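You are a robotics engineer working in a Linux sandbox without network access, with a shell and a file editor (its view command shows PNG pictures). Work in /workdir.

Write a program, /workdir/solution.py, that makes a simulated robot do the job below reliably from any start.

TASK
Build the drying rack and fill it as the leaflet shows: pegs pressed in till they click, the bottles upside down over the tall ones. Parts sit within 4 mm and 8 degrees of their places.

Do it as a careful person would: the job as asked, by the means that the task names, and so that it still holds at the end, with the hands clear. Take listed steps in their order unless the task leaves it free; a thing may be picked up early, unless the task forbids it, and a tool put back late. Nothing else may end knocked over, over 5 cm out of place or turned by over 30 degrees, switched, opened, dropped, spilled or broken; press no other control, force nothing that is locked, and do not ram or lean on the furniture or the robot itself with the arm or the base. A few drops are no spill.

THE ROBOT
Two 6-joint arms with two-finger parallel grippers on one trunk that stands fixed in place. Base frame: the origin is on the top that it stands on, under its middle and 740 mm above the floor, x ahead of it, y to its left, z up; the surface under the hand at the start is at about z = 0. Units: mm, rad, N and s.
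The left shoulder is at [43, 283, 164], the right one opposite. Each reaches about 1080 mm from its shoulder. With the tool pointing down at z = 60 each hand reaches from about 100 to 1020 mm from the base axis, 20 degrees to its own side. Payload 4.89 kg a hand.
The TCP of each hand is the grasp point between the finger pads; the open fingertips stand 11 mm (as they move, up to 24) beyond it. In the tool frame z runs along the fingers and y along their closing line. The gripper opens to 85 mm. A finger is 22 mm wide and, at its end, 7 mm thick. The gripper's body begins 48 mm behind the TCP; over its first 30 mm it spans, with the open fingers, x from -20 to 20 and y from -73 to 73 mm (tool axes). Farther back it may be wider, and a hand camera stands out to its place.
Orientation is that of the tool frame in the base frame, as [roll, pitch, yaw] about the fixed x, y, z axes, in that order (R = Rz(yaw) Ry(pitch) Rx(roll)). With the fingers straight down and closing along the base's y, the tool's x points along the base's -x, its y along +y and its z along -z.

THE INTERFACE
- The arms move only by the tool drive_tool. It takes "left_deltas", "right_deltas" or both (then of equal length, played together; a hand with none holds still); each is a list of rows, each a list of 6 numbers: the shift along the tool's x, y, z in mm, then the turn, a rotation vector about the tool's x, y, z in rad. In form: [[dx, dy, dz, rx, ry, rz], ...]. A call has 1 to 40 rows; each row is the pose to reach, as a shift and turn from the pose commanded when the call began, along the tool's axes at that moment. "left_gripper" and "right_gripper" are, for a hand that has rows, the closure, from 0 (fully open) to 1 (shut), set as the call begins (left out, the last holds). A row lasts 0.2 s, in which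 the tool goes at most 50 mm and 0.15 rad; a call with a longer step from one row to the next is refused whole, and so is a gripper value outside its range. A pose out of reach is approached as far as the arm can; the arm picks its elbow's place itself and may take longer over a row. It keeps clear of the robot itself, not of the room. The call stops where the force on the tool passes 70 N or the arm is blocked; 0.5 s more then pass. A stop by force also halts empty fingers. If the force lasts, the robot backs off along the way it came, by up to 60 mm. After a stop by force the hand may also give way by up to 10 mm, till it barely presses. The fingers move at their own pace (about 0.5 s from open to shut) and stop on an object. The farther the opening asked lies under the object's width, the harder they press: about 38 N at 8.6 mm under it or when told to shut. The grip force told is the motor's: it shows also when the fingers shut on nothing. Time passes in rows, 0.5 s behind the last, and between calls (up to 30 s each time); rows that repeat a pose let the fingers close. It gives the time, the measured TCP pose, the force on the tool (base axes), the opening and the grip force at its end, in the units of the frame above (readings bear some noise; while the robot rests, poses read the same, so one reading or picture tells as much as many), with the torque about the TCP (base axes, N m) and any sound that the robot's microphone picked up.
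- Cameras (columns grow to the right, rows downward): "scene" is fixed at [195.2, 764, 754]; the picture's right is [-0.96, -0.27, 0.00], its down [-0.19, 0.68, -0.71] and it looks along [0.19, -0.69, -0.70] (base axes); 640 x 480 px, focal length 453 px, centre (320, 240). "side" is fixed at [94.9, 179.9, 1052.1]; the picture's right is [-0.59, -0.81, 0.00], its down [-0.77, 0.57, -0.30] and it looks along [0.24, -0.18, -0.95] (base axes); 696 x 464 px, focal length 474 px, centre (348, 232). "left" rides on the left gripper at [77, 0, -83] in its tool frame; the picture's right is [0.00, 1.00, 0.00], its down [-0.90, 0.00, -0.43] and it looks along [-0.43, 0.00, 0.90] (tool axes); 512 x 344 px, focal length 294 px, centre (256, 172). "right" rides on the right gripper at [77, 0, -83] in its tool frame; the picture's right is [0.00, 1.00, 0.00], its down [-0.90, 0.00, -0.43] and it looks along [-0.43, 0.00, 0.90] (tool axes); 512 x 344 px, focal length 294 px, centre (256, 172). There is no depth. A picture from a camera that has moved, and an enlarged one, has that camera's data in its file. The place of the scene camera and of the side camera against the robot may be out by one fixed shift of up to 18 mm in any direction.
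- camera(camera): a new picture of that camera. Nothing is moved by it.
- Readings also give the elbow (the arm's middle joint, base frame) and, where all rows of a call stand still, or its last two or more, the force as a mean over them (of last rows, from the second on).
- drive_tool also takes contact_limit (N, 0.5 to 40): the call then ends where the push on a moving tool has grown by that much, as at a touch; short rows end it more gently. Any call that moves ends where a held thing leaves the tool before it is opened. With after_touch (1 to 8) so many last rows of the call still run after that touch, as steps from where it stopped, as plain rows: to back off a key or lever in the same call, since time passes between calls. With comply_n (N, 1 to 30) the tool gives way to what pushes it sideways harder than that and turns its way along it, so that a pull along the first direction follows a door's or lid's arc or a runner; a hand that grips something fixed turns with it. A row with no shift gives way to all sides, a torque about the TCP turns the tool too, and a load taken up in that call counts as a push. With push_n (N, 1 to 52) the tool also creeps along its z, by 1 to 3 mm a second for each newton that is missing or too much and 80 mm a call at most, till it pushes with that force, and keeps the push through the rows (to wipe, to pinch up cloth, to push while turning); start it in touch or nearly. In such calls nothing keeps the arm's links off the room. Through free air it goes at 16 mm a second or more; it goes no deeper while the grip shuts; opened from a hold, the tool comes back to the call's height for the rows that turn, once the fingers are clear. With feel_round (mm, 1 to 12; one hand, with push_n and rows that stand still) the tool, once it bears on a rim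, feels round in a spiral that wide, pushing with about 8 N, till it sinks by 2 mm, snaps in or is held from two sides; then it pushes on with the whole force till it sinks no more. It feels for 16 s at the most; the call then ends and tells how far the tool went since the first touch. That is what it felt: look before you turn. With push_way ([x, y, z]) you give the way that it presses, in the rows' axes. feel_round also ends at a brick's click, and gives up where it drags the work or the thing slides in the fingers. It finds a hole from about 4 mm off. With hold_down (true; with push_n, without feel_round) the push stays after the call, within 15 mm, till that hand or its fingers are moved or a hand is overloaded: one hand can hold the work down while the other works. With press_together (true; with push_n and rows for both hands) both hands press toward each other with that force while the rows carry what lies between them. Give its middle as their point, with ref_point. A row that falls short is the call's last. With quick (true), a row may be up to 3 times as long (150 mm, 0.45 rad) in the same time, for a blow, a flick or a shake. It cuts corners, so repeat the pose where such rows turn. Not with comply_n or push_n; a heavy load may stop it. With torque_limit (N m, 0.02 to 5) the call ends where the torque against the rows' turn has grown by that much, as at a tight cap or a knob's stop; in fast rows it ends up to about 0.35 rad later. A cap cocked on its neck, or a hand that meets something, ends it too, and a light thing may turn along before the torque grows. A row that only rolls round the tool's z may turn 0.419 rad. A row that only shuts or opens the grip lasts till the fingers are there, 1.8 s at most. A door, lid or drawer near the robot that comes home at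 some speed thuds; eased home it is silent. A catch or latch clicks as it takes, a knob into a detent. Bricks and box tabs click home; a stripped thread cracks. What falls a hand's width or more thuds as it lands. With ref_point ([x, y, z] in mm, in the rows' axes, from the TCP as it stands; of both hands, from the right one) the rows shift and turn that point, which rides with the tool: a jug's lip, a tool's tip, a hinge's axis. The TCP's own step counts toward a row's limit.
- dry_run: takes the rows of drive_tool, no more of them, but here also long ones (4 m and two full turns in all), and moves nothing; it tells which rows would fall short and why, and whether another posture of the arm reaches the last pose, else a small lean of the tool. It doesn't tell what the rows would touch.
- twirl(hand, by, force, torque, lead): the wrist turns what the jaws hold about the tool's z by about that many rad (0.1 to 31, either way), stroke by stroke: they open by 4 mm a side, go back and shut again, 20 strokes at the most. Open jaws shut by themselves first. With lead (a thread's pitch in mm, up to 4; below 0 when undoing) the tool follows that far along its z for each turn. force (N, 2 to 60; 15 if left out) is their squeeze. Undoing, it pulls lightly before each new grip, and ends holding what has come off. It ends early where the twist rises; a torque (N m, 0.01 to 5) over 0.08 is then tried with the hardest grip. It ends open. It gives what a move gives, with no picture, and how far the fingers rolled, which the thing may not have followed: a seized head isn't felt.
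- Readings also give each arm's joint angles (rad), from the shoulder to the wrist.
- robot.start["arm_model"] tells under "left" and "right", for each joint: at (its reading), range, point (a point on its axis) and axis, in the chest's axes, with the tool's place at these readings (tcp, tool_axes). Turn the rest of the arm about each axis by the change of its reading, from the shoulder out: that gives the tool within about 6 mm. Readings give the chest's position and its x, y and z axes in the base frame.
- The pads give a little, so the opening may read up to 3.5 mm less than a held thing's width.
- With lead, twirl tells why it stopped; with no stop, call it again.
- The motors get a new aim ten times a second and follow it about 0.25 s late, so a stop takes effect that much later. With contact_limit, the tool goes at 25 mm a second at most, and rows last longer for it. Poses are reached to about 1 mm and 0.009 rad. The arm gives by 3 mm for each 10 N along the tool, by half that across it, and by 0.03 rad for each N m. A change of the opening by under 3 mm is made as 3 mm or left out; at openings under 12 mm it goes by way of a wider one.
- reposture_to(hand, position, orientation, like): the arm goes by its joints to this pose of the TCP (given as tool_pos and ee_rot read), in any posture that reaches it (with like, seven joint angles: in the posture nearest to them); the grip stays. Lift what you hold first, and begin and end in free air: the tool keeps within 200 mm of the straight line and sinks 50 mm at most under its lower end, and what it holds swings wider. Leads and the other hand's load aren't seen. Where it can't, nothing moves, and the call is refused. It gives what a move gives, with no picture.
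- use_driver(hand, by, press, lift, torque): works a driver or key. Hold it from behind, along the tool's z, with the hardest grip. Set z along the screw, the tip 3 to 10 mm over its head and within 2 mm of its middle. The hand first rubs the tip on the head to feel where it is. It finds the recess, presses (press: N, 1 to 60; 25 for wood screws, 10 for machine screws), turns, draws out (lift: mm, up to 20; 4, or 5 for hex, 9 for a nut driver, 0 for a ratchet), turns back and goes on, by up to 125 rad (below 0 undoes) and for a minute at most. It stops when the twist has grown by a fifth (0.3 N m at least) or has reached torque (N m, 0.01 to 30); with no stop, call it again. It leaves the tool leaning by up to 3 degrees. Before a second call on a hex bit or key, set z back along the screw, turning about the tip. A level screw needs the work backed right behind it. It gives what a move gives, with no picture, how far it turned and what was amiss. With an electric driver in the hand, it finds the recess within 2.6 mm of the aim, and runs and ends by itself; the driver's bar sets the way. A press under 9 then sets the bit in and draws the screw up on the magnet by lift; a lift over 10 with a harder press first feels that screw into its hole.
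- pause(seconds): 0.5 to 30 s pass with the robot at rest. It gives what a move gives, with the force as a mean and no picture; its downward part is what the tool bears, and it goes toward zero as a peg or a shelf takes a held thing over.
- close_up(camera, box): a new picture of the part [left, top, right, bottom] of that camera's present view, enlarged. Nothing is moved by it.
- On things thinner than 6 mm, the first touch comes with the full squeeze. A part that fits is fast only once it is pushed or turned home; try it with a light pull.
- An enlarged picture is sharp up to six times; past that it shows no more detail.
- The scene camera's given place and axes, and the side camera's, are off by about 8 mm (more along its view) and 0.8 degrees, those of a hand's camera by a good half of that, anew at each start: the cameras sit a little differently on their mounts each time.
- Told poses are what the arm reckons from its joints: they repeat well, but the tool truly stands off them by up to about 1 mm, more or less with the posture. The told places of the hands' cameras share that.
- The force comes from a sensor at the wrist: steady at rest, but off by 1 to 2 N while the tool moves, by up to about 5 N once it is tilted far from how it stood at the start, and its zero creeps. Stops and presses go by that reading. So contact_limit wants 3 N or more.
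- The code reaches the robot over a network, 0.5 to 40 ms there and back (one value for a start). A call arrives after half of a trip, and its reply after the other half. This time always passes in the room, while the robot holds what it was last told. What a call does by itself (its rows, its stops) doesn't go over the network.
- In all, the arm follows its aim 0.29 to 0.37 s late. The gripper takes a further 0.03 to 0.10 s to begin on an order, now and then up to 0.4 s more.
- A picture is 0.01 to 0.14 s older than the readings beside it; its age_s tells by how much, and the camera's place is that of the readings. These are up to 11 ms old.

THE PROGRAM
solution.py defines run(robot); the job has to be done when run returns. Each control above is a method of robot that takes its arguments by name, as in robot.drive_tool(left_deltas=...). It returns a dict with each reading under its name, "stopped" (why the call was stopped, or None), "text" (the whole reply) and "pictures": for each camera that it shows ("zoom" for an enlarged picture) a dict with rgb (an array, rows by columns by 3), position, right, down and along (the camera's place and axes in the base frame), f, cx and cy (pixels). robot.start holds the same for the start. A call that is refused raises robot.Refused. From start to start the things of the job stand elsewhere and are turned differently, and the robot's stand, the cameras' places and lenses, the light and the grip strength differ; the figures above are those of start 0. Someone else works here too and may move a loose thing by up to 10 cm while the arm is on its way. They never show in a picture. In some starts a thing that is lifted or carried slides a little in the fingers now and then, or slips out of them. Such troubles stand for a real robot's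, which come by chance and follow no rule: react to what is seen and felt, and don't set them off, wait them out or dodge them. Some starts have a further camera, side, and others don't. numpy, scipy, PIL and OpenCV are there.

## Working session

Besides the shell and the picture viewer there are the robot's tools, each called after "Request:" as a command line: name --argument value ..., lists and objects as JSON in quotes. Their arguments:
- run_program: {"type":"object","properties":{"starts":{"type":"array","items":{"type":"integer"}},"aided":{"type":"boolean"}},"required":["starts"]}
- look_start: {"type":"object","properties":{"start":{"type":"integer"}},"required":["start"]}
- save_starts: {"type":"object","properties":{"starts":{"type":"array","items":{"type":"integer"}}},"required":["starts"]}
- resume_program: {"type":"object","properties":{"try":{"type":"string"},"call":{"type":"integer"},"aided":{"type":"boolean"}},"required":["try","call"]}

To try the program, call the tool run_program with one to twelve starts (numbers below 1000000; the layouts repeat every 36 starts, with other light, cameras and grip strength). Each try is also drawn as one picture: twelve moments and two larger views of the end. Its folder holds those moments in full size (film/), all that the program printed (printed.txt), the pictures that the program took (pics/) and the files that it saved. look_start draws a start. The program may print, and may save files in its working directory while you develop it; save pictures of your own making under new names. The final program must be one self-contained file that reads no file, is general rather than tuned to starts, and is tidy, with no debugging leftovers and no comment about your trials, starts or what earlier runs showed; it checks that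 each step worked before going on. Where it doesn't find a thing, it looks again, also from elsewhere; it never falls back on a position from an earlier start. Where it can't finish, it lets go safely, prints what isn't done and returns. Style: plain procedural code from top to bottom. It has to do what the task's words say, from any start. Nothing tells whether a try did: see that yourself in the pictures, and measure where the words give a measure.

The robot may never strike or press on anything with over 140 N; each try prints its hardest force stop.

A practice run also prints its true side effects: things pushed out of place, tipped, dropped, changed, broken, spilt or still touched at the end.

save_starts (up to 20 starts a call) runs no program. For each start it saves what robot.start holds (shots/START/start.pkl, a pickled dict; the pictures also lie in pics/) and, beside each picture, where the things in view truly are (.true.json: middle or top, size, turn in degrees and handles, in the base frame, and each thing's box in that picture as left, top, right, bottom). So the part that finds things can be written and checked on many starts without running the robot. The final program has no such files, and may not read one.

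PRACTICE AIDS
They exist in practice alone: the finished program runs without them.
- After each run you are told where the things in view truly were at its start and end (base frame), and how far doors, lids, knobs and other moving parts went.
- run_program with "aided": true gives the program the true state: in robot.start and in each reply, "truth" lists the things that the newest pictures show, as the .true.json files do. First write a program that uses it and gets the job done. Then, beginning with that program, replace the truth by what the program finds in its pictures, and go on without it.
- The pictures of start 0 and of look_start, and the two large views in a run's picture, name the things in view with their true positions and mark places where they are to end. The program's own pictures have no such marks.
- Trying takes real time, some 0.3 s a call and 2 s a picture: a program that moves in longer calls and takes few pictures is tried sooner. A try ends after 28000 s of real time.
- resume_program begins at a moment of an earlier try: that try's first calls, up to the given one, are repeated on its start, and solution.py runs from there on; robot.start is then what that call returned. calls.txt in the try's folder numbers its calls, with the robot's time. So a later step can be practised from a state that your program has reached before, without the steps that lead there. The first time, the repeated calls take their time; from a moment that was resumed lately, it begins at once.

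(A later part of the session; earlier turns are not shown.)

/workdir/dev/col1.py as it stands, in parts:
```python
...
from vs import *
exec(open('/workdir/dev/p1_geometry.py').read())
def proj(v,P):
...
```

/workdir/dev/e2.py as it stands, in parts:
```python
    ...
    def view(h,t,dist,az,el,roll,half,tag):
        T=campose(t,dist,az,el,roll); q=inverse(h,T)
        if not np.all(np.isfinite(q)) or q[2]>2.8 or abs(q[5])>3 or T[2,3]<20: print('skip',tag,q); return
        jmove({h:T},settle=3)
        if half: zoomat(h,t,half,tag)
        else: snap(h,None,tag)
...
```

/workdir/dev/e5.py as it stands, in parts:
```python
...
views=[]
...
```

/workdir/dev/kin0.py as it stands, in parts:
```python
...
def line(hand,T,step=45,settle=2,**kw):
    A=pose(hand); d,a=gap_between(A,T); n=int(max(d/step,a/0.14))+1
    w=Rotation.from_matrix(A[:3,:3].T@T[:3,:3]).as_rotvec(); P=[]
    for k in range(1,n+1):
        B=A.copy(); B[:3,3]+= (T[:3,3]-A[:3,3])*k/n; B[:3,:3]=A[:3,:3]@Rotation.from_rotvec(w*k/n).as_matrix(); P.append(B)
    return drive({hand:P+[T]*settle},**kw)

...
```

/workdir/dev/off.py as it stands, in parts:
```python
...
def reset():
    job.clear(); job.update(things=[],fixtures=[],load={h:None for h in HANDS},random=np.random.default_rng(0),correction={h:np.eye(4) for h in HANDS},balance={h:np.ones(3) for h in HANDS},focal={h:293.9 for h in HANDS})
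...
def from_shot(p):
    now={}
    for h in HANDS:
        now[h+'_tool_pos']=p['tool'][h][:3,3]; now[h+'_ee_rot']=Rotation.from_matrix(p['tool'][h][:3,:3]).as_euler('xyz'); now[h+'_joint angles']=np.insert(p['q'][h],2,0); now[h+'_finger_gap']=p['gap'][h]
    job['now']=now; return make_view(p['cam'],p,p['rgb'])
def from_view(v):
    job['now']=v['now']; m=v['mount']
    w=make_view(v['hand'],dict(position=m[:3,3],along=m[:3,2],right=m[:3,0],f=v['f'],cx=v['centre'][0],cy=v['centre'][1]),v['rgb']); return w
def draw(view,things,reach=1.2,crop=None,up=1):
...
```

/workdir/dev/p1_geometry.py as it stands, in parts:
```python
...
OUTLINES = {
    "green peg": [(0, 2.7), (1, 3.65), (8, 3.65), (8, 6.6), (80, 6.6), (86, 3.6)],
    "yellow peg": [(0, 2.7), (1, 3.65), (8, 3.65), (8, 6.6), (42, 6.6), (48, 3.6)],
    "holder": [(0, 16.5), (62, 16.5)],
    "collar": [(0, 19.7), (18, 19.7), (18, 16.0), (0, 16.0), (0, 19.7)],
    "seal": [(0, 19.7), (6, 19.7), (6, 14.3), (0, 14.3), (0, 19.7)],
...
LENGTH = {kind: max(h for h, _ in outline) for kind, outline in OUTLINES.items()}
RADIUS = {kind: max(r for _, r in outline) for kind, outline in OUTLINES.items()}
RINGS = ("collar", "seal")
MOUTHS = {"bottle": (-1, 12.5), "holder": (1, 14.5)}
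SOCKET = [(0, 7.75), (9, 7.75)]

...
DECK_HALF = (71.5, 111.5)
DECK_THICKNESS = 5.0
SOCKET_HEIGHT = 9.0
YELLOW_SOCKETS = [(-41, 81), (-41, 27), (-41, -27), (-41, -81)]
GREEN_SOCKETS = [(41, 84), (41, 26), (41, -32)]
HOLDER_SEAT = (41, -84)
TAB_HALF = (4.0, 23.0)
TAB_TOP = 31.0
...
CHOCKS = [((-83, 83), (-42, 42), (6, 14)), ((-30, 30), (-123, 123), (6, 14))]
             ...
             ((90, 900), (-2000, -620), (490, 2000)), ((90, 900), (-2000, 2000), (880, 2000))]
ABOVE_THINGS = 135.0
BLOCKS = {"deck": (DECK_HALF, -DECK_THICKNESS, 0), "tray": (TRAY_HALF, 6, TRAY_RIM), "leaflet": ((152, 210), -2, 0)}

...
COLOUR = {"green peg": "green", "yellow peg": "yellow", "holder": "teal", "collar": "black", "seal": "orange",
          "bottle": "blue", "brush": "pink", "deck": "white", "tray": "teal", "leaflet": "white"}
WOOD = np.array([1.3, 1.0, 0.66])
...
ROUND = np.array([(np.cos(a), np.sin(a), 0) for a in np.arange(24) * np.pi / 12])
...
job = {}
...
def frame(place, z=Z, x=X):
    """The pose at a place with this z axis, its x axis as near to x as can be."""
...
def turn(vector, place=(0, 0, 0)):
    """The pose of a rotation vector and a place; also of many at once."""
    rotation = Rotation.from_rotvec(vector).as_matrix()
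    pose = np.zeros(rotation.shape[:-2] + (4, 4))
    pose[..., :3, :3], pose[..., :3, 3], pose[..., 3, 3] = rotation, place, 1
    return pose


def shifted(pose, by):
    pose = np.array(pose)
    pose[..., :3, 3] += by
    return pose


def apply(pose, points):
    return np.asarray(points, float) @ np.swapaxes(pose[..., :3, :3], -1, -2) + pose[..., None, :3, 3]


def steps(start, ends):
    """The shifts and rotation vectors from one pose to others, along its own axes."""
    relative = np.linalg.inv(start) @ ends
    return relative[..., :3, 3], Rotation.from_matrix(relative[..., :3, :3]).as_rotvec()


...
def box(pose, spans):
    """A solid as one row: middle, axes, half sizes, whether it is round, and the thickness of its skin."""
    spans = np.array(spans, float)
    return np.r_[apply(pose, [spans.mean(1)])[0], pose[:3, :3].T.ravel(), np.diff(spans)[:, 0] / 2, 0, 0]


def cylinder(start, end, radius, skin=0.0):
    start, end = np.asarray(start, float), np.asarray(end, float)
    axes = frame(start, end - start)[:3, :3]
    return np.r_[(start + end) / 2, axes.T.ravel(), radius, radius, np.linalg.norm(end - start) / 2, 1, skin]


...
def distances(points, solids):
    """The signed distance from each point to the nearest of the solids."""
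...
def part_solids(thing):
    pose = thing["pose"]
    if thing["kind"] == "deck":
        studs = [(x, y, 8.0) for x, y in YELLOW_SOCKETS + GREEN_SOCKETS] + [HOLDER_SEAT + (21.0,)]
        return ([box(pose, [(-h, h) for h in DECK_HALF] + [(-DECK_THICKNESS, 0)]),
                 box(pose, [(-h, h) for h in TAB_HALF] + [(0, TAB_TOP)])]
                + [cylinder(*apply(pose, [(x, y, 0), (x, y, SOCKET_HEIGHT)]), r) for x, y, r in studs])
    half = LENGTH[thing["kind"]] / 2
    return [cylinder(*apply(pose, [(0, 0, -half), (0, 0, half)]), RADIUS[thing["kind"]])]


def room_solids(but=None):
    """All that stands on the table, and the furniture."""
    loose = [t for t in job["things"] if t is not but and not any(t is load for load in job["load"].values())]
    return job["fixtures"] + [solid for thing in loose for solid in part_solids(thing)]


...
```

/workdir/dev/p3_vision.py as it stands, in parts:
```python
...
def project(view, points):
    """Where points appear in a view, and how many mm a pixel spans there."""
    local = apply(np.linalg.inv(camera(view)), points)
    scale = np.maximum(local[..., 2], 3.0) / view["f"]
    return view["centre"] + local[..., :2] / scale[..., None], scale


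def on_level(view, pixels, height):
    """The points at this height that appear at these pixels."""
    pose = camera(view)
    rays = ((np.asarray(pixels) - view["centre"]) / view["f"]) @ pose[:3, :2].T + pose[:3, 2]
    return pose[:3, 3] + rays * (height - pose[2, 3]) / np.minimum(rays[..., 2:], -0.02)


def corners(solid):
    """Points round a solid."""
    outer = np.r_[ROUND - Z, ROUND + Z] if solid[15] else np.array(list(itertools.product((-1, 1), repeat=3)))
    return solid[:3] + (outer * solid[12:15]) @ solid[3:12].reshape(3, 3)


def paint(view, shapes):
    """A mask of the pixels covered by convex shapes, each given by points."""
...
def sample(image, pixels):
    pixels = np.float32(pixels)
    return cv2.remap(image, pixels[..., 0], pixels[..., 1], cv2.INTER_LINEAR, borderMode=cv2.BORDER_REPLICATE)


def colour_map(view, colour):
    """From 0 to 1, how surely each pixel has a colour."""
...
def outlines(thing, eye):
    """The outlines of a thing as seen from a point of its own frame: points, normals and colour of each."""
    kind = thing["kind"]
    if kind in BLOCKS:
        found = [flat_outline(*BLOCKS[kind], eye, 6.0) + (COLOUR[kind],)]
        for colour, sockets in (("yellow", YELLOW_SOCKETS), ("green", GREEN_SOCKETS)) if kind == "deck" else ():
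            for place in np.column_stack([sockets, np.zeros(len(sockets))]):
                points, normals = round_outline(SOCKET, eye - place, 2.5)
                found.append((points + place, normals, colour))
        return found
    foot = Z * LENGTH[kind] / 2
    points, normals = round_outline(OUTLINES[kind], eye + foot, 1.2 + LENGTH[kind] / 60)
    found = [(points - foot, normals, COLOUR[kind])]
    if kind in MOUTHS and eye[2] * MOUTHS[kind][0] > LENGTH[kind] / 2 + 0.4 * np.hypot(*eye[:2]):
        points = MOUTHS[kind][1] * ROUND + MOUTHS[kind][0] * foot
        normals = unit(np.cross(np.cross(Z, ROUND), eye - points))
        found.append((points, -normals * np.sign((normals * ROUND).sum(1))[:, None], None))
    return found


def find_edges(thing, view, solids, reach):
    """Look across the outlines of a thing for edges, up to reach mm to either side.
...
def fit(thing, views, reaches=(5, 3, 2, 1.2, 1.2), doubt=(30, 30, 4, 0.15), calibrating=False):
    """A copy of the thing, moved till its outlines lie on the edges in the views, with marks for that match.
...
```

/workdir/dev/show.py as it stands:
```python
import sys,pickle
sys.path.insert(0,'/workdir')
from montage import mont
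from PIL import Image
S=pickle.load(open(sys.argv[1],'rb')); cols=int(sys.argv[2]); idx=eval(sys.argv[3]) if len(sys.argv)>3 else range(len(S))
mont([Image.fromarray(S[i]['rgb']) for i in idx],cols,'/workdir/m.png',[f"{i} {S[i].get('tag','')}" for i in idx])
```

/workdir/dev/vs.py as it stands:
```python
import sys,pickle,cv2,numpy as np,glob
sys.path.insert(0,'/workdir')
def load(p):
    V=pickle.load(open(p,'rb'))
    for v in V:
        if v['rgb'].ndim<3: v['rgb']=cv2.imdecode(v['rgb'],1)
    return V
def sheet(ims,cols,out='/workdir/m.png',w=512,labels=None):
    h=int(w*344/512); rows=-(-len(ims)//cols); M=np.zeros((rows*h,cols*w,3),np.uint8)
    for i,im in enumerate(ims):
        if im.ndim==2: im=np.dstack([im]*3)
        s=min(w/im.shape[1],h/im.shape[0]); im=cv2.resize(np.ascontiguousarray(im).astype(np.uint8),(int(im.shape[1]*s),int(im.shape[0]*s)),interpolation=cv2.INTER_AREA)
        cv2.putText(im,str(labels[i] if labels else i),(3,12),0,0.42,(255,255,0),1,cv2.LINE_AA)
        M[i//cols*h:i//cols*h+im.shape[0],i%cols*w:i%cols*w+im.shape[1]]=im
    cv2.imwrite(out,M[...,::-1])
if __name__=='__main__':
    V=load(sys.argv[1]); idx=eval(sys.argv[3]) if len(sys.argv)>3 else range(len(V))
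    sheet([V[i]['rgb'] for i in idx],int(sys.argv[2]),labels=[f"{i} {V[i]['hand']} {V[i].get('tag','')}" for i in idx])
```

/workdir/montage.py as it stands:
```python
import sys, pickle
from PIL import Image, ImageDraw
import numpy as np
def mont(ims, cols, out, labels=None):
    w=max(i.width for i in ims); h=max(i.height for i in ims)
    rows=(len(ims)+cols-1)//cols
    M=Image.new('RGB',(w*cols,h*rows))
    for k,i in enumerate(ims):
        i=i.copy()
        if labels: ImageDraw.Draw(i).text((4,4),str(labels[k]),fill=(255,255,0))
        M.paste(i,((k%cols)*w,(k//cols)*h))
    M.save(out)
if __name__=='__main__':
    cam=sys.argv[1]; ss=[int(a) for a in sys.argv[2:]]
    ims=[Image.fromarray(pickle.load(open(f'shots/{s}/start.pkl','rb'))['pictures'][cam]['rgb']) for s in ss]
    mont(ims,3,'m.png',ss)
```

```bash
cd /workdir; python3 - <<'E'
p='dev/p1_geometry.py'; s=open(p).read()
s=s.replace("[(-41, 81), (-41, 27), (-41, -27), (-41, -81)]","[(-42, 81), (-42, 27), (-42, -27), (-42, -81)]").replace("[(41, 84), (41, 26), (41, -32)]","[(40, 84), (40, 26), (40, -32)]")
s=s.replace("SOCKET = [(0, 7.75), (9, 7.75)]","SOCKET = [(0, 7.75), (7.8, 7.75)]").replace("SOCKET_HEIGHT = 9.0","SOCKET_HEIGHT = 7.8").replace("DECK_THICKNESS = 5.0","DECK_THICKNESS = 5.6").replace("(DECK_HALF, -DECK_THICKNESS, 0)","(DECK_HALF, -2.5, 0)")
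open(p,'w').write(s)
E
cat > dev/t3.py <<'E'
exec(open('/workdir/dev/off.py').read())
S=pickle.load(open('/workdir/runs/004_start8/shots.pkl','rb'))
V=[from_shot(S[i]) for i in range(0,28,4)]
d=fit({'kind':'deck','pose':frame([410,250,11.6])},V,(10,8,5,3,2,1.2,1.2,1.2),(30,30,10,.05),True)
print(d['pose'][:3],d['match'],np.hstack(steps(np.eye(4),job['correction']['left']))*[1,1,1,57,57,57])
def rect(v,pose,z,c,half,k):
    g=np.stack(np.meshgrid(np.arange(-half[0]*k,half[0]*k)/k+c[0],np.arange(-half[1]*k,half[1]*k)/k+c[1]),-1)
    P=apply(pose,np.concatenate([g,np.full(g.shape[:2]+(1,),z)],-1)); im=sample(v['rgb'],project(v,P)[0])
    for a in range(-half[0],half[0]+1):
        if (a+c[0])%5==0: cv2.line(im,((a+half[0])*k,0),((a+half[0])*k,8),(255,0,0)); cv2.line(im,((a+half[0])*k,half[1]*k-3),((a+half[0])*k,half[1]*k+3),(255,0,0))
    for a in range(-half[1],half[1]+1):
        if (a+c[1])%5==0: cv2.line(im,(0,(a+half[1])*k),(8,(a+half[1])*k),(255,0,0)); cv2.line(im,(half[0]*k-3,(a+half[1])*k),(half[0]*k+3,(a+half[1])*k),(255,0,0))
    return im
R=[from_shot(S[i]) for i in (1,5,21,25)]
# ring: fit as a tube
best=[]
COLOUR['ring']=None
for ro in (20,20.5,21,21.5):
  for h in (6,7,8,9,10):
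    OUTLINES['ring']=[(0,ro),(h,ro),(h,17.5),(0,17.5),(0,ro)]; LENGTH['ring']=h
    r=fit({'kind':'ring','pose':d['pose']@frame([41,-84,h/2])},R,(2,1.2,1,1),(30,30,.1,.001)); best.append((round(r['match'],2),ro,h,apply(np.linalg.inv(d['pose']),[r['pose'][:3,3]])[0]))
print(sorted(best,key=lambda b:-b[0])[:4])
T=[from_shot(S[i]) for i in (28,29,30)]; job['fixtures']=[box(frame([315,-20,0]),c) for c in CHOCKS]
best=[]
for hx in (74,74.5,75,75.5,76):
  for rim in (22,24,26,28,30):
    BLOCKS['tray']=((hx,hx+40),6,rim)
    t=fit({'kind':'tray','pose':frame([315,-20,0])},T,(3,2,1.2,1.2),(30,30,.05,.0005)); best.append((round(t['match'],2),hx,rim,t['pose'][:3,3]))
best.sort(key=lambda b:-b[0]); print(best[:5])
tp=frame(best[0][3])
ims=[rect(R[0],d['pose'],best[0][2]*0+8,(40,-85),(36,24),7),rect(V[0],d['pose'],30,(0,0),(51,34),5),rect(T[0],tp,best[0][2],(-60,95),(36,24),7),rect(T[0],tp,18,(0,0),(85,57),3),rect(T[1],tp,18,(0,0),(85,57),3),rect(T[1],tp,best[0][2],(60,-95),(36,24),7)]
sheet(ims,3)
E
python3 dev/t3.py
```

```text
[[  1.    -0.     0.   410.06]
 [  0.     1.     0.   250.15]
 [ -0.    -0.     1.    11.21]] 0.773298347350169 [ 4.33  7.27  3.56  0.41 -0.24 -0.17]
[(np.float64(0.64), 20.5, 8, array([ 39.82, -84.86,   3.64])), (np.float64(0.59), 20, 8, array([ 39.81, -84.67,   3.77])), (np.float64(0.58), 20.5, 7, array([ 39.99, -84.89,   3.5 ])), (np.float64(0.53), 20, 9, array([ 39.7 , -84.6 ,   4.03]))]
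[(np.float64(0.61), 74, 26, array([318.24, -18.9 ,  -0.01])), (np.float64(0.6), 74.5, 24, array([318.56, -21.08,   0.  ])), (np.float64(0.52), 75, 24, array([318.81, -20.39,  -0.02])), (np.float64(0.46), 74, 24, array([318.22, -21.13,   0.04])), (np.float64(0.45), 74.5, 26, array([318.36, -19.86,  -0.05]))]
```

View /workdir/m.png

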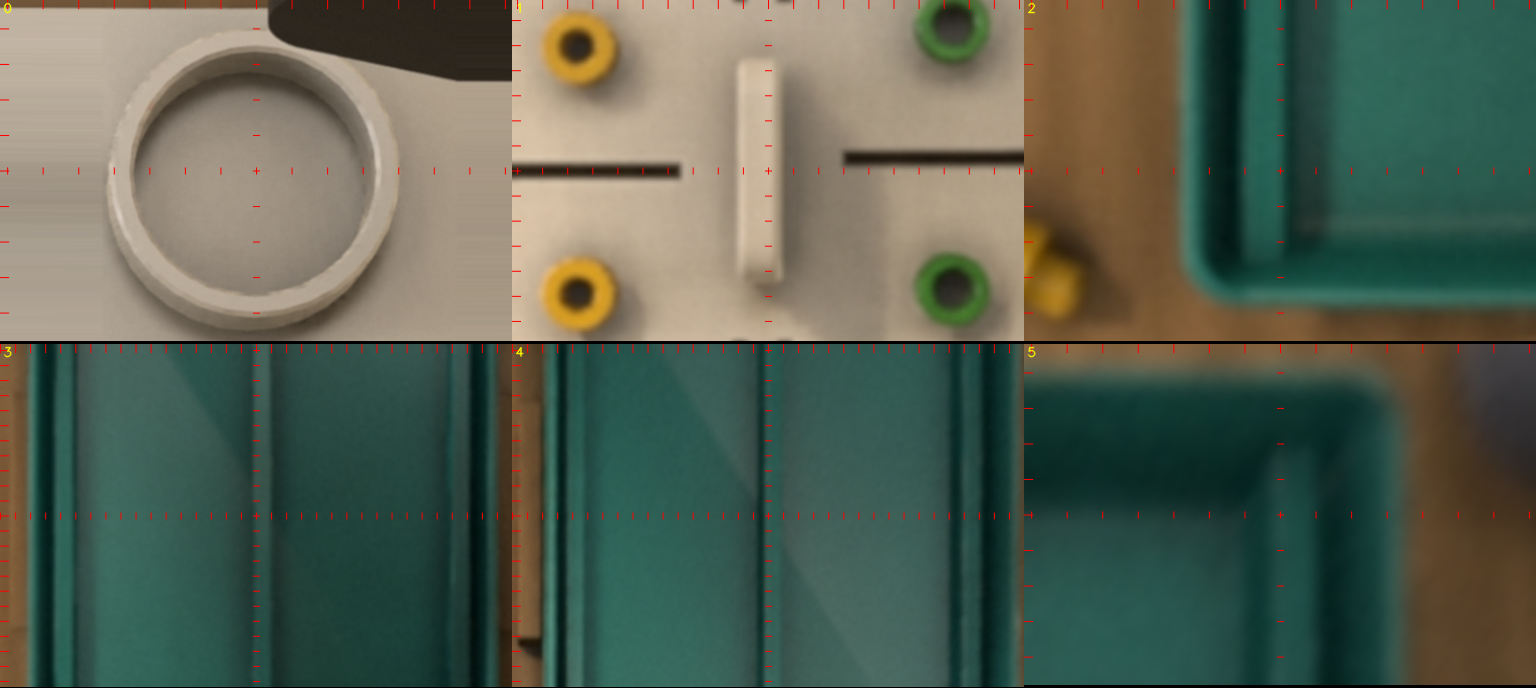

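```bash
cd /workdir; cat > dev/t4.py <<'E'
exec(open('/workdir/dev/off.py').read())
S=pickle.load(open('/workdir/runs/004_start8/shots.pkl','rb'))
V=[from_shot(S[i]) for i in range(0,28,4)]
d=fit({'kind':'deck','pose':frame([410,250,11.6])},V,(10,8,5,3,2,1.2,1.2,1.2),(30,30,10,.05),True)
T=[from_shot(S[i]) for i in (28,29,30)]; job['fixtures']=[box(frame([318,-20,0]),c) for c in CHOCKS]
t={'kind':'tray','pose':frame([318,-20,0])}
def cost(p):
    global t
    BLOCKS['tray']=((p[0],p[1]),p[3],p[2]); t['pose'][2,3]=0
    t=fit(t,T,(3,2,1.2),(30,30,.01,.0002)); c=0;n=0
    for v in T:
        P,N,o,cl,f,sh=find_edges(t,v,job['fixtures'],2.5); c+=np.log1p((o/.6)**2).sum(); n+=len(o)
    return c/n
p=np.array([75,114.5,26,8.])
for it in range(5):
    for k in range(len(p)):
        h=[.5,.4,.3,.2,.2][it]*(3 if k>1 else 1); e=np.eye(len(p))[k]*h; a,b,c=cost(p-e),cost(p),cost(p+e)
        p=p+e*(np.clip((a-c)/(2*(a+c-2*b)),-1.5,1.5) if a+c>2*b else np.sign(a-c))
    print(p,round(cost(p),3),t['pose'][:3,3],t['pose'][1,0]*57,t['match'])
for v in T:
    P,N,o,c,f,sh=find_edges(t,v,job['fixtures'],2.5); L=apply(np.linalg.inv(t['pose']),P)
    print([ (round(float(np.median(o[m])),2),round(float(o[m].std()),2),round(L[m,2].mean())) if m.any() else None for m in (L[:,0]>70,L[:,0]<-70,L[:,1]>110,L[:,1]<-110)])
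sheet([draw(T[i],[t],up=2) for i in (0,1)],2,w=800)
E
python3 dev/t4.py
```

```text
[ 75.5  115.    26.47   6.5 ] 0.467 [319.89 -20.    -0.  ] 0.12162126141057665 0.7682756148377381
[ 75.56 115.45  26.17   7.11] 0.464 [319.94 -19.97  -0.  ] 0.1289718582703805 0.7920317891971403
[ 75.66 115.38  26.06   6.21] 0.442 [319.98 -19.99  -0.  ] 0.12639617336357833 0.789170831120172
[ 75.65 115.38  25.98   5.74] 0.401 [319.99 -19.99  -0.  ] 0.13442415479747113 0.7875092796138763
[ 75.94 115.43  25.64   5.97] 0.426 [320.06 -19.98  -0.  ] 0.12732924994638675 0.7712110074721021
[(-0.03, 0.3, 26), (-0.07, 0.73, 26), (0.09, 0.12, 26), (0.33, 0.55, 26)]
[(-0.18, 0.83, 26), (-0.44, 0.18, 6), (-1.7, 0.56, 6), (-1.48, 0.14, 26)]
[(-0.14, 0.15, 26), (0.03, 0.15, 26), (0.07, 0.14, 26), (0.2, 0.54, 26)]
```

View /workdir/m.png

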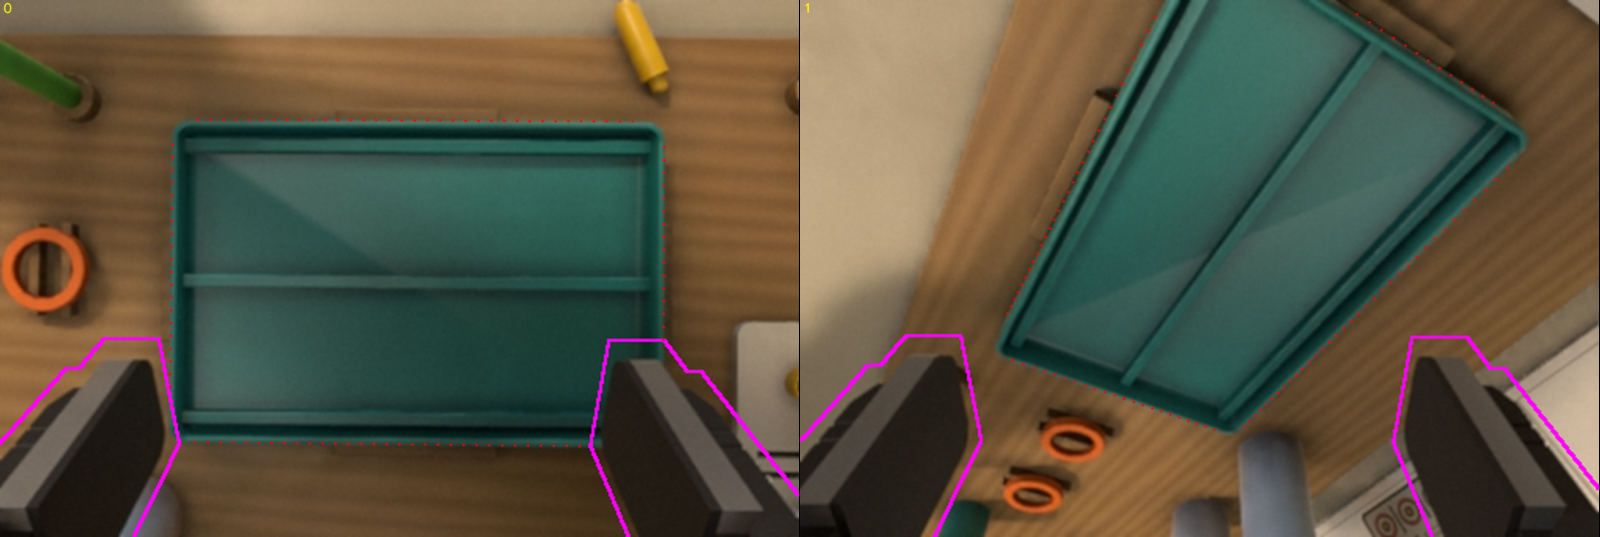

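```bash
cd /workdir; python3 - <<'E'
s=open('dev/t4.py').read()
s=s[:s.index('p=np.array([75')]+'''
for p in ([76,116,24,8],[76,116.2,23,8],[76.2,116.5,22,8],[75.8,115.8,24.5,9]):
    t['pose']=frame([320,-20,0]); c=cost(p); print(p,round(c,3),t['pose'][:3,3],t['pose'][1,0]*57,t['match'])
    for v in T:
        P,N,o,c,f,sh=find_edges(t,v,job['fixtures'],2.5); L=apply(np.linalg.inv(t['pose']),P)
        print('  ',[ (round(float(np.median(o[m])),2),round(L[m,2].mean())) if m.any() else None for m in (L[:,0]>70,L[:,0]<-70,L[:,1]>110,L[:,1]<-110)])
'''
exec(s)
E
```

```text
[76, 116, 24, 8] 0.534 [320.31 -19.83   0.  ] 0.07588649001737645 0.7303121403812548
   [(0.14, 24), (0.49, 24), (0.15, 24), (0.49, 24)]
   [(0.39, 24), (-0.11, 8), (-2.05, 8), (-0.68, 24)]
   [(0.28, 24), (0.32, 24), (0.22, 24), (0.37, 24)]
[76, 116.2, 23, 8] 0.735 [320.36 -20.     0.  ] 0.05060351906951249 0.5975569192714333
   [(0.33, 23), (0.81, 23), (0.48, 23), (0.51, 23)]
   [(-1.05, 23), (-0.08, 8), (-2.06, 8), (-0.18, 23)]
   [(0.69, 23), (0.46, 23), (0.73, 23), (0.37, 23)]
[76.2, 116.5, 22, 8] 0.789 [320.34 -20.35   0.  ] 0.030350970591155373 0.5664612648643369
   [(0.47, 22), (0.86, 22), (0.93, 22), (0.3, 22)]
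   [(-0.72, 22), (-0.24, 8), (-2.03, 8), (0.2, 22)]
   [(0.92, 22), (0.29, 22), (1.22, 22), (0.08, 22)]
[75.8, 115.8, 24.5, 9] 0.566 [320.21 -19.86   0.  ] 0.09302819784235865 0.7054911676482738
   [(0.28, 24), (0.47, 24), (0.15, 24), (0.47, 24)]
   [(0.42, 24), (0.06, 9), (-1.67, 9), (-0.98, 24)]
   [(0.33, 24), (0.39, 24), (0.2, 24), (0.38, 24)]
```

```bash
cd /workdir; python3 - <<'E'
p='dev/p1_geometry.py'; s=open(p).read()
a=s.index('HOLDER_SEAT ='); b=s.index('ABOVE_THINGS')
s=s[:a]+'''HOLDER_SEAT = (40, -85)
TAB = ((-6, 2.4), (-22, 22), (0, 30.4))

# The tray, and the board that it is fixed on, from the middle of the tray at table level.
TRAY_HALF = (75.6, 115.5)
TRAY_RIM = 26.0
BOARD = ((-124, 183), (-405, 400), (0, 6))
STANDS = ([(-95, 195 + 55 * i, 10.7, 16) for i in range(4)] + [(-90, -170 - 55 * i, 10.7, 16) for i in range(3)]
          + [(62, -335, 13.5, 22)])
RAILS = [((-27, 17), (y - 12, y + 12), (6, 14)) for y in (-180, -255)]
CHOCKS = [((-83, 83), (-42, 42), (6, 16)), ((-42, 42), (-123, 123), (6, 16))]
FURNITURE = [((410, 900), (-2000, 2000), (-100, 2000)), ((363, 900), (345, 2000), (305, 2000)),
             ((85, 900), (-2000, -620), (490, 2000)), ((85, 900), (-2000, 2000), (880, 2000))]
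'''+s[b:]
s=s.replace("box(pose, [(-h, h) for h in TAB_HALF] + [(0, TAB_TOP)])]","box(pose, TAB)]")
open(p,'w').write(s)
E
python3 dev/show.py runs/005_start24/shots.pkl 3 "[31,36,41,32,38,45]"
```

```text
(no output)
```

View /workdir/m.png

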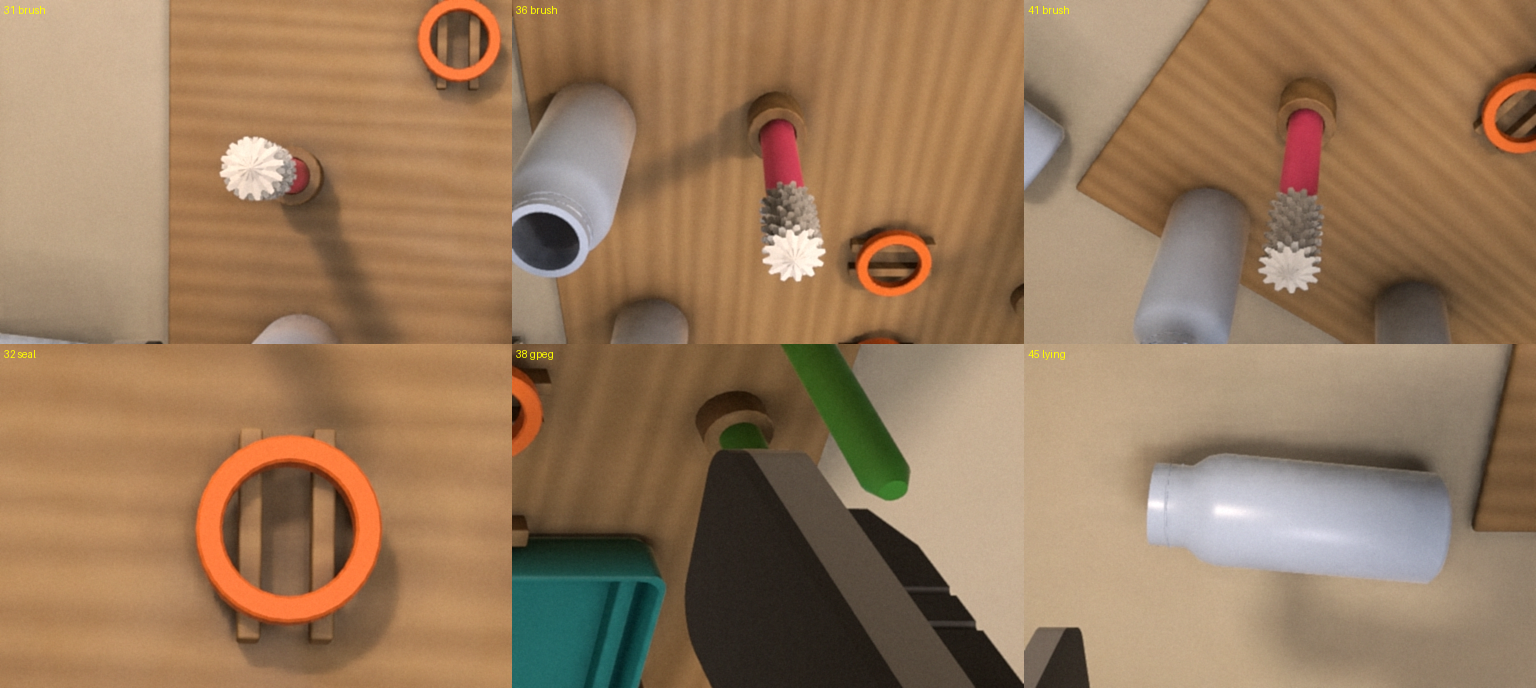

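```bash
cd /workdir; python3 - <<'E'
p='dev/p3_vision.py'; s=open(p).read()
s=s.replace('''    found = [(points - foot, normals, COLOUR[kind])]
''','''    plain = points[:, 2] < (BRISTLES if kind == "brush" else np.inf)
    found = [(points[plain] - foot, normals[plain], COLOUR[kind]), (points[~plain] - foot, normals[~plain], None)]
''')
open(p,'w').write(s)
p='dev/p1_geometry.py'; s=open(p).read()
s=s.replace('''RINGS = ("collar", "seal")
''','''RINGS = ("collar", "seal")
BRISTLES = 87.0
''')
s=s.replace('''def room_solids(but=None):
    """All that stands on the table, and the furniture."""
    loose = [t for t in job["things"] if t is not but and not any(t is load for load in job["load"].values())]
    return job["fixtures"] + [solid for thing in loose for solid in part_solids(thing)]
''','''def room_solids(but=None):
    """All that stands on the table, and the furniture."""
    return job["fixtures"] + [solid for thing in job["things"] if thing is not but for solid in part_solids(thing)]
''')
s=s.replace('''    half = LENGTH[thing["kind"]] / 2
    return [cylinder''','''    if thing["kind"] == "tray":
        x, y = TRAY_HALF
        walls = [((-x, x), sorted((s * y, s * (y - 3)))) for s in (1, -1)]
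        walls += [(sorted((s * x, s * (x - 3))), (-y, y)) for s in (1, -1)]
        return [box(pose, wall + ((6, TRAY_RIM),)) for wall in walls] + [box(pose, ((-x, x), (-y, y), (6, 12)))]
    if thing["kind"] == "leaflet":
        return [box(pose, [(-h - 3, h + 3) for h in BLOCKS["leaflet"][0]] + [(-130, 2)])]
    half = LENGTH[thing["kind"]] / 2
    return [cylinder''')
s=s.replace('''ABOVE_THINGS = 135.0''','''LEAFLET_MIDDLE, LEAFLET_FACING = (290, 0, 134), (-268, 0, 145)
ABOVE_THINGS = 135.0''')
open(p,'w').write(s)
E
cat > dev/p4_finding.py <<'E'


# ---------------------------------------------------------------- finding things

def known(kind):
    return [thing for thing in job["things"] if thing["kind"] == kind]


def place_of(thing):
    return thing["pose"][:3, 3]


def forget(thing):
    job["things"] = [other for other in job["things"] if other is not thing]


def is_clear(thing):
    return thing["match"] > 0.5 and thing["in sight"] > 0.45


def upended(thing):
    return dict(thing, pose=thing["pose"] @ turn(np.pi * X))


def blobs(mask, least):
    """The pixels of each patch of a mask that is not too small, the largest first."""
    _, labels, stats, _ = cv2.connectedComponentsWithStats(np.uint8(mask))
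    found = []
    for label in np.argsort(-stats[1:, 4])[:(stats[1:, 4] > least).sum()] + 1:
        left, top, width, height = stats[label, :4]
        found.append(np.argwhere(labels[top:top + height, left:left + width] == label)[:, ::-1] + (left, top))
    return found


def find_tray(view):
    """The tray, if all of it shows; and the middle of the largest teal patch."""
    for pixels in blobs((colour_map(view, "teal") > 0.5) & ~view["robot"], 3000)[:1]:
        middle, size, degrees = cv2.minAreaRect(np.float32(on_level(view, pixels, TRAY_RIM)[:, :2]))
        short = turn(np.radians(degrees + 90 * (size[0] > size[1])) * Z)[:3, 0]
        tray = {"kind": "tray", "pose": frame(np.r_[middle, 0], Z, short * np.sign(short[0]))}
        tray = fit(tray, [view], (8, 5, 3, 2), (30, 30, 4, 0.001))
        return tray if is_clear(tray) and np.allclose(sorted(size), np.multiply(TRAY_HALF, 2), atol=25) else None, middle
    return None, None


def find_deck(view):
    """The deck, by the pattern of its sockets; or None."""
    sockets = np.column_stack([YELLOW_SOCKETS + GREEN_SOCKETS, np.full(7, SOCKET_HEIGHT)])
    level = BOARD[2][1] + DECK_THICKNESS
    spots = [[on_level(view, pixels.mean(0), level + SOCKET_HEIGHT) for pixels in
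              blobs((colour_map(view, colour) > 0.5) & ~view["robot"], 40)[:20]] for colour in ("yellow", "green")]
    poses = []
    for yellow, green, a, b in itertools.product(*spots, sockets[:4], sockets[4:]):
        if abs(np.linalg.norm(green - yellow) - np.linalg.norm(b - a)) < 7:
            poses.append(frame((green + yellow) / 2, Z, green - yellow) @ np.linalg.inv(frame((a + b) / 2, Z, b - a)))
    if not poses:
        return None
    pixels = project(view, apply(np.array(poses), (sockets[:, None] + 5.5 * ROUND[::3]).reshape(-1, 3)))[0]
    votes = (sample(colour_map(view, "yellow"), pixels[:, :32]).sum(1)
             + sample(colour_map(view, "green"), pixels[:, 32:]).sum(1))
    deck = fit({"kind": "deck", "pose": poses[np.argmax(votes)]}, [view], (6, 4, 3, 2), (30, 30, 8, 0.05))
    return deck if is_clear(deck) and votes.max() > 22 else None


def find_leaflet(views, tray):
    """The leaflet, which leans somewhere behind the tray; or None."""
    tries = [{"kind": "leaflet", "pose": tray["pose"] @ frame(LEAFLET_MIDDLE + y * Y, LEAFLET_FACING)}
             for y in range(-90, 91, 30)]
    best = max((fit(leaflet, views, (25, 15, 8, 4, 2), (20, 40, 2, 0.01)) for leaflet in tries), key=lambda t: t["match"])
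    return best if best["match"] > 0.3 else None


def silhouette(view, thing, only_coloured=False):
    """A mask of the pixels that a part covers."""
    kind = thing["kind"]
    rims = [apply(thing["pose"], radius * ROUND + (height - LENGTH[kind] / 2) * Z) for height, radius in OUTLINES[kind]]
    if kind in RINGS:
        return paint(view, [np.r_[rims[0], rims[1]]]) & ~(paint(view, [rims[2]]) & paint(view, [rims[3]]))
    parts = [np.r_[a, b] for a, b in zip(rims, rims[1:])]
    if only_coloured and kind == "brush":
        return paint(view, parts[:1]) & ~paint(view, parts[2:])
    return paint(view, parts)


def ground(point):
    """The height of the board, the deck or the table under a point."""
    for thing, spans, height in [(deck, [(-h, h) for h in DECK_HALF], place_of(deck)[2]) for deck in known("deck")] + [
            (tray, BOARD[:2], BOARD[2][1]) for tray in known("tray")]:
        local = apply(np.linalg.inv(thing["pose"]), [point])[0]
        if all(low < value < high for value, (low, high) in zip(local, spans)):
            return height
    return 0.0


def guesses(view, kind, evidence, pixels):
    """Ways for a part to stand or lie that would explain a patch of its colour, the likeliest first."""
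    stances = [(Z, LENGTH[kind] / 2)] + [(axis, RADIUS[kind]) for axis in ROUND[:12] if kind != "seal"]
    middle, found = pixels.mean(0), []
    floor = ground(on_level(view, middle, 20)) + 8 * (kind == "seal")
    for axis, height in stances:
        place = on_level(view, middle, floor + height)
        shape = silhouette(view, {"kind": kind, "pose": frame(place, axis)}, only_coloured=True)
        left, top, width, tall = cv2.boundingRect(shape)
        scale = project(view, [place])[1][0]
        shrink = min(1.0, scale / (1.0 if kind in RINGS else RADIUS[kind] / 5))
        if min(width, tall) * shrink < 4:
            continue
        low, high = np.maximum(pixels.min(0) - (width, tall), 0), pixels.max(0) + (width, tall)
        patch = cv2.resize(evidence[low[1]:high[1], low[0]:high[0]], None, None, shrink, shrink, cv2.INTER_AREA)
        shape = cv2.resize(np.float32(shape[top:top + tall, left:left + width]), None, None, shrink, shrink, cv2.INTER_AREA)
        shape = np.pad(shape, 4)
        band = cv2.dilate(shape, np.ones((7, 7))) - cv2.dilate(shape, np.ones((3, 3)))
        response = cv2.filter2D(patch, -1, shape / shape.sum() - 0.6 * band / band.sum(), anchor=(4, 4),
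                                borderType=cv2.BORDER_CONSTANT)
        _, score, _, corner = cv2.minMaxLoc(response)
        moved = np.divide(corner, shrink) + low - (left, top)
        found.append((score + 0.1 * min(shape.sum() / shrink ** 2 / len(pixels), 1),
                      {"kind": kind, "pose": frame(on_level(view, middle + moved, floor + height), axis)}))
    return [thing for score, thing in sorted(found, key=lambda entry: -entry[0]) if score > 0.36]


def best_fit(candidates, views, **options):
    """The best of some poses of a part, each tried both ways round."""
    if candidates[0]["kind"] not in RINGS:
        candidates = candidates + [upended(thing) for thing in candidates]
    return max((fit(thing, views, **options) for thing in candidates), key=lambda t: t["match"] + 0.2 * t["in sight"])


def detect(view, kind, explained):
    """Add the parts of a kind that show in a view outside the explained pixels, and mark their pixels too."""
    member = colour_map(view, COLOUR[kind])
    for _ in range(2):
        count = len(job["things"])
        for pixels in blobs((member > 0.5) & ~explained, 25)[:25]:
            place = on_level(view, pixels.mean(0), 20)
            area = (~explained[tuple(pixels.T[::-1])]).sum() * project(view, [place])[1][0] ** 2
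            if not (0.4 * RADIUS[kind] ** 2 + 70 < area < 60000 and -60 < place[0] < 800 and abs(place[1]) < 900):
                continue
            candidates = guesses(view, kind, np.where(explained, 0, member - 0.5), pixels)[:2]
            thing = best_fit(candidates, [view]) if candidates else None
            if thing and is_clear(thing) and distances(thing["pose"][None, :3, 3], room_solids(but=None) if kind not in RINGS else [])[0] > -2:
                job["things"].append(dict(thing, views=[view]))
                explained |= cv2.dilate(silhouette(view, thing), np.ones((5, 5))) > 0
        if len(job["things"]) == count:
            break


def scan(view):
    """Bring what is known of the loose parts up to date with a view."""
    for thing in [thing for thing in job["things"] if "views" in thing]:
        again = fit(thing, [view], (4, 2, 1.5), (4, 4, 3, 0.1))
        if is_clear(again):
            thing["views"] = thing["views"][-1:] + [view]
            thing.update(fit(thing, thing["views"], (3, 2, 1.2)))
        elif again["in sight"] > 0.7 and again["match"] < 0.35:
            forget(thing)
    explained = view["robot"].copy()
    for thing in job["things"]:
        if thing["kind"] in OUTLINES:
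            mask = silhouette(view, thing)
        else:
            solids = part_solids(thing)
            mask = paint(view, [corners(solid) for solid in (solids[2:] if thing["kind"] == "deck" else solids)])
        explained |= cv2.dilate(mask, np.ones((5, 5))) > 0
    for kind in ("bottle", "brush", "green peg", "holder", "yellow peg", "seal", "collar"):
        detect(view, kind, explained)


def balance_colours(view, tray):
    """Take the colour cast of a camera from the bare board beside the tray."""
    spots = [(x, y, BOARD[2][1]) for x in np.r_[-118:-85:8, 90:180:8] for y in range(-120, 121, 8)]
    pixels = np.int32(project(view, apply(tray["pose"], spots))[0])
    pixels = pixels[((pixels >= 0) & (pixels < view["rgb"].shape[1::-1])).all(1)]
    wood = np.median(view["rgb"][tuple(pixels.T[::-1])][~view["robot"][tuple(pixels.T[::-1])]], 0)
    job["balance"][view["hand"]] = WOOD * wood[1] / wood
    view["maps"].clear()


def set_fixtures(tray):
    """The table, the furniture and all that is fixed on the board, from the place of the tray."""
    pose = shifted(tray["pose"], -place_of(tray)[2] * Z)
    job["fixtures"] = [box(np.eye(4), ((-900, 900), (-2000, 2000), (-100, 0)))]
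    job["fixtures"] += [box(pose, spans) for spans in [BOARD] + RAILS + CHOCKS + FURNITURE]
    job["fixtures"] += [cylinder(*apply(pose, [(x, y, 0), (x, y, top)]), radius) for x, y, radius, top in STANDS]
E
cat > dev/t5.py <<'E'
exec(open('/workdir/dev/off.py').read())
NAME={'bottle':'bottle','collar':'collar','seal':'seal','holder':'holder','brush':'neck brush','green peg':'green peg','yellow peg':'yellow peg'}
def prep(s):
    reset(); R=load(f'/workdir/runs/009_start{s}/views.pkl'); V=[from_view(v) for v in R]
    tr=R[0]['truth']; seal=max([t['centre'] for t in tr if 'seal' in t['name']],key=lambda c:c[1]); tp=frame([seal[0]+5,seal[1]+180,0])
    for h in range(0,len(V),4):
        tray,mid=find_tray(V[h]); 
        if tray is None: print(s,h,'no tray',mid); tray={'kind':'tray','pose':tp}
        balance_colours(V[h],tray)
    deck=find_deck(V[0]); td=[t for t in tr if 'deck' in t['name']][0]
    if deck is None: print(s,'no deck')
    elif np.linalg.norm(place_of(deck)[:2]-td['centre'][:2])>14: print(s,'deck off',place_of(deck))
    deck={'kind':'deck','pose':turn(np.radians(td['yaw']+90)*Z,td['centre'][:2]+[11.6])}; tray={'kind':'tray','pose':tp}
    set_fixtures(tray)
    d=fit(deck,V[:4],(12,8,5,3,2,1.5),(.5,.5,.3,.002),True)
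    if len(V)>4: t=fit(tray,V[4:],(12,8,5,3,2,1.5),(.5,.5,.3,.002),True)
    V=[from_view(v) for v in R]; leaf=find_leaflet([V[0]]+V[4:5],tray)
    job['things']=[tray,d]+([leaf] if leaf else [])
    return R,V,tr,tray,leaf
if __name__=='__main__':
  ims=[];lab=[]
  for s in eval(sys.argv[1]):
    t0=time.time(); R,V,tr,tray,leaf=prep(s); t1=time.time()
    print('==',s,'leaf',None if leaf is None else ((place_of(leaf)-place_of(tray)).round(),round(np.degrees(-leaf['pose'][0,1]),1),round(leaf['match'],2)))
    for v in V: scan(v)
    out=[];used=set()
    for t in job['things'][3:]:
        c=[(np.linalg.norm(place_of(t)-q['centre']),i) for i,q in enumerate(tr) if q['name'].endswith(NAME[t['kind']]) or NAME[t['kind']] in q['name'] and t['kind']!='brush']
        d,i=min(c) if c else (99,-1)
        if d<12: used.add(i)
        out.append(f"{t['kind'][:3]} {d:.0f} m{t['match']:.2f}"+(f" {place_of(t).round()}" if d>4 else ''))
        if d>4 or t['match']<.6: ims.append(draw(t['views'][-1],[t],crop=30,up=2)); lab.append(f"{s} {t['kind']} {t['match']:.2f} {t['pose'][:3,2]}")
    print('; '.join(out),'| missed',[(q['name'],q['centre']) for i,q in enumerate(tr) if i not in used and 'deck' not in q['name']],f'{t1-t0:.1f}s {time.time()-t1:.1f}s')
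  if ims: sheet(ims[:30],5,w=300,labels=lab)
E
python3 dev/t5.py "[5,7,9,22]"
```

```text
== 5 leaf (array([280.,   0., 139.]), np.float64(0.0), np.float64(0.87))
yel 1 m0.89; yel 307 m0.75 [207. -63.  11.]; yel 4 m0.80 [275. 237.  16.]; yel 0 m0.66; sea 5 m0.56 [ 315. -201.   12.]; col 1 m0.65; bot 3 m0.63; bot 2 m0.78; bru 7 m0.63 [ 381. -357.   63.]; hol 5 m0.49 [ 235. -411.   32.]; sea 6 m0.48 [ 315. -276.   11.]; col 7 m0.65 [292. 175.  10.]; bot 2 m0.64; gre 11 m0.45 [ 236. -303.   42.]; gre 11 m0.45 [ 232. -245.   40.]; gre 8 m0.88 [ 227. -189.   44.] | missed [] 1.4s 6.5s
== 7 leaf (array([279.,  -0., 141.]), np.float64(0.2), np.float64(0.74))
yel 1 m0.81; yel 79 m0.79 [228. 158.  13.]; yel 1 m0.58; sea 3 m0.42; yel 1 m0.64; col 6 m0.60 [250. 241.  10.]; bru 4 m0.48; sea 3 m0.40; bot 6 m0.41 [ 389. -378.   67.]; col 776 m0.55 [ 653. -439.   17.]; gre 17 m0.49 [ 185. -305.   36.]; col 604 m0.53 [ 359. -399.   28.]; col 672 m0.56 [ 469. -429.   24.]; gre 15 m0.93 [ 171. -187.   40.]; gre 16 m0.89 [ 172. -247.   37.] | missed [('small blue bottle', [434.0, -126.0, 62.0]), ('small blue bottle', [388.0, -272.0, 62.0]), ('black collar', [180.0, 177.0, 15.0]), ('teal brush holder', [250.0, -396.0, 37.0]), ('tall green peg', [180.0, -190.0, 51.0]), ('tall green peg', [180.0, -245.0, 51.0]), ('tall green peg', [180.0, -300.0, 51.0])] 1.2s 6.3s
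== 9 leaf (array([279.,  -2., 141.]), np.float64(0.4), np.float64(0.81))
yel 2 m0.85; yel 1 m0.91; yel 121 m0.77 [225. 242.  14.]; yel 1 m0.69; sea 7 m0.60 [ 318. -175.   11.]; sea 3 m0.77; col 1 m0.57; col 1 m0.56; bot 7 m0.48 [ 252. -396.   15.]; bot 3 m0.75; bot 9 m0.52 [470.  -2.  69.]; bru 5 m0.70 [ 384. -256.   66.]; hol 9 m0.34 [ 145. -268.    8.]; gre 15 m0.87 [237. -82.  41.]; col 218 m0.59 [222. -42.  27.]; gre 15 m0.89 [ 227. -135.   40.]; gre 14 m0.84 [ 226. -193.   39.]; col 578 m0.60 [ 283. -397.    9.]; col 339 m0.89 [ 375. -116.   26.]; col 353 m0.52 [ 343. -148.   29.] | missed [('tall green peg', [230.0, -90.0, 51.0]), ('tall green peg', [230.0, -145.0, 51.0]), ('tall green peg', [230.0, -200.0, 51.0])] 1.0s 6.9s
== 22 leaf (array([285.,  18., 140.]), np.float64(1.5), np.float64(0.47))
yel 6 m0.64 [300. 238.  18.]; yel 54 m0.57 [265. 198.  16.]; yel 1 m0.71; yel 1 m0.71; col 3 m0.47; bot 1 m0.62; sea 9 m0.50 [ 316. -199.    9.]; col 6 m0.71 [202. 119.  10.]; col 662 m0.71 [ 570. -437.   20.]; col 685 m0.80 [ 626. -425.   20.]; col 708 m0.69 [ 680. -408.   21.]; bot 2 m0.82; gre 15 m0.82 [ 238. -302.   39.]; sea 13 m0.38 [ 318. -275.    4.]; bot 5 m0.61 [ 396. -269.   59.]; bru 4 m0.63; gre 10 m0.94 [ 228. -189.   42.]; gre 9 m0.92 [ 228. -246.   42.]; gre 7 m0.92 [ 230. -304.   45.]; hol 12 m0.77 [ 139. -268.    5.] | missed [('orange seal', [315.0, -275.0, 17.0])] 1.2s 7.2s
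```

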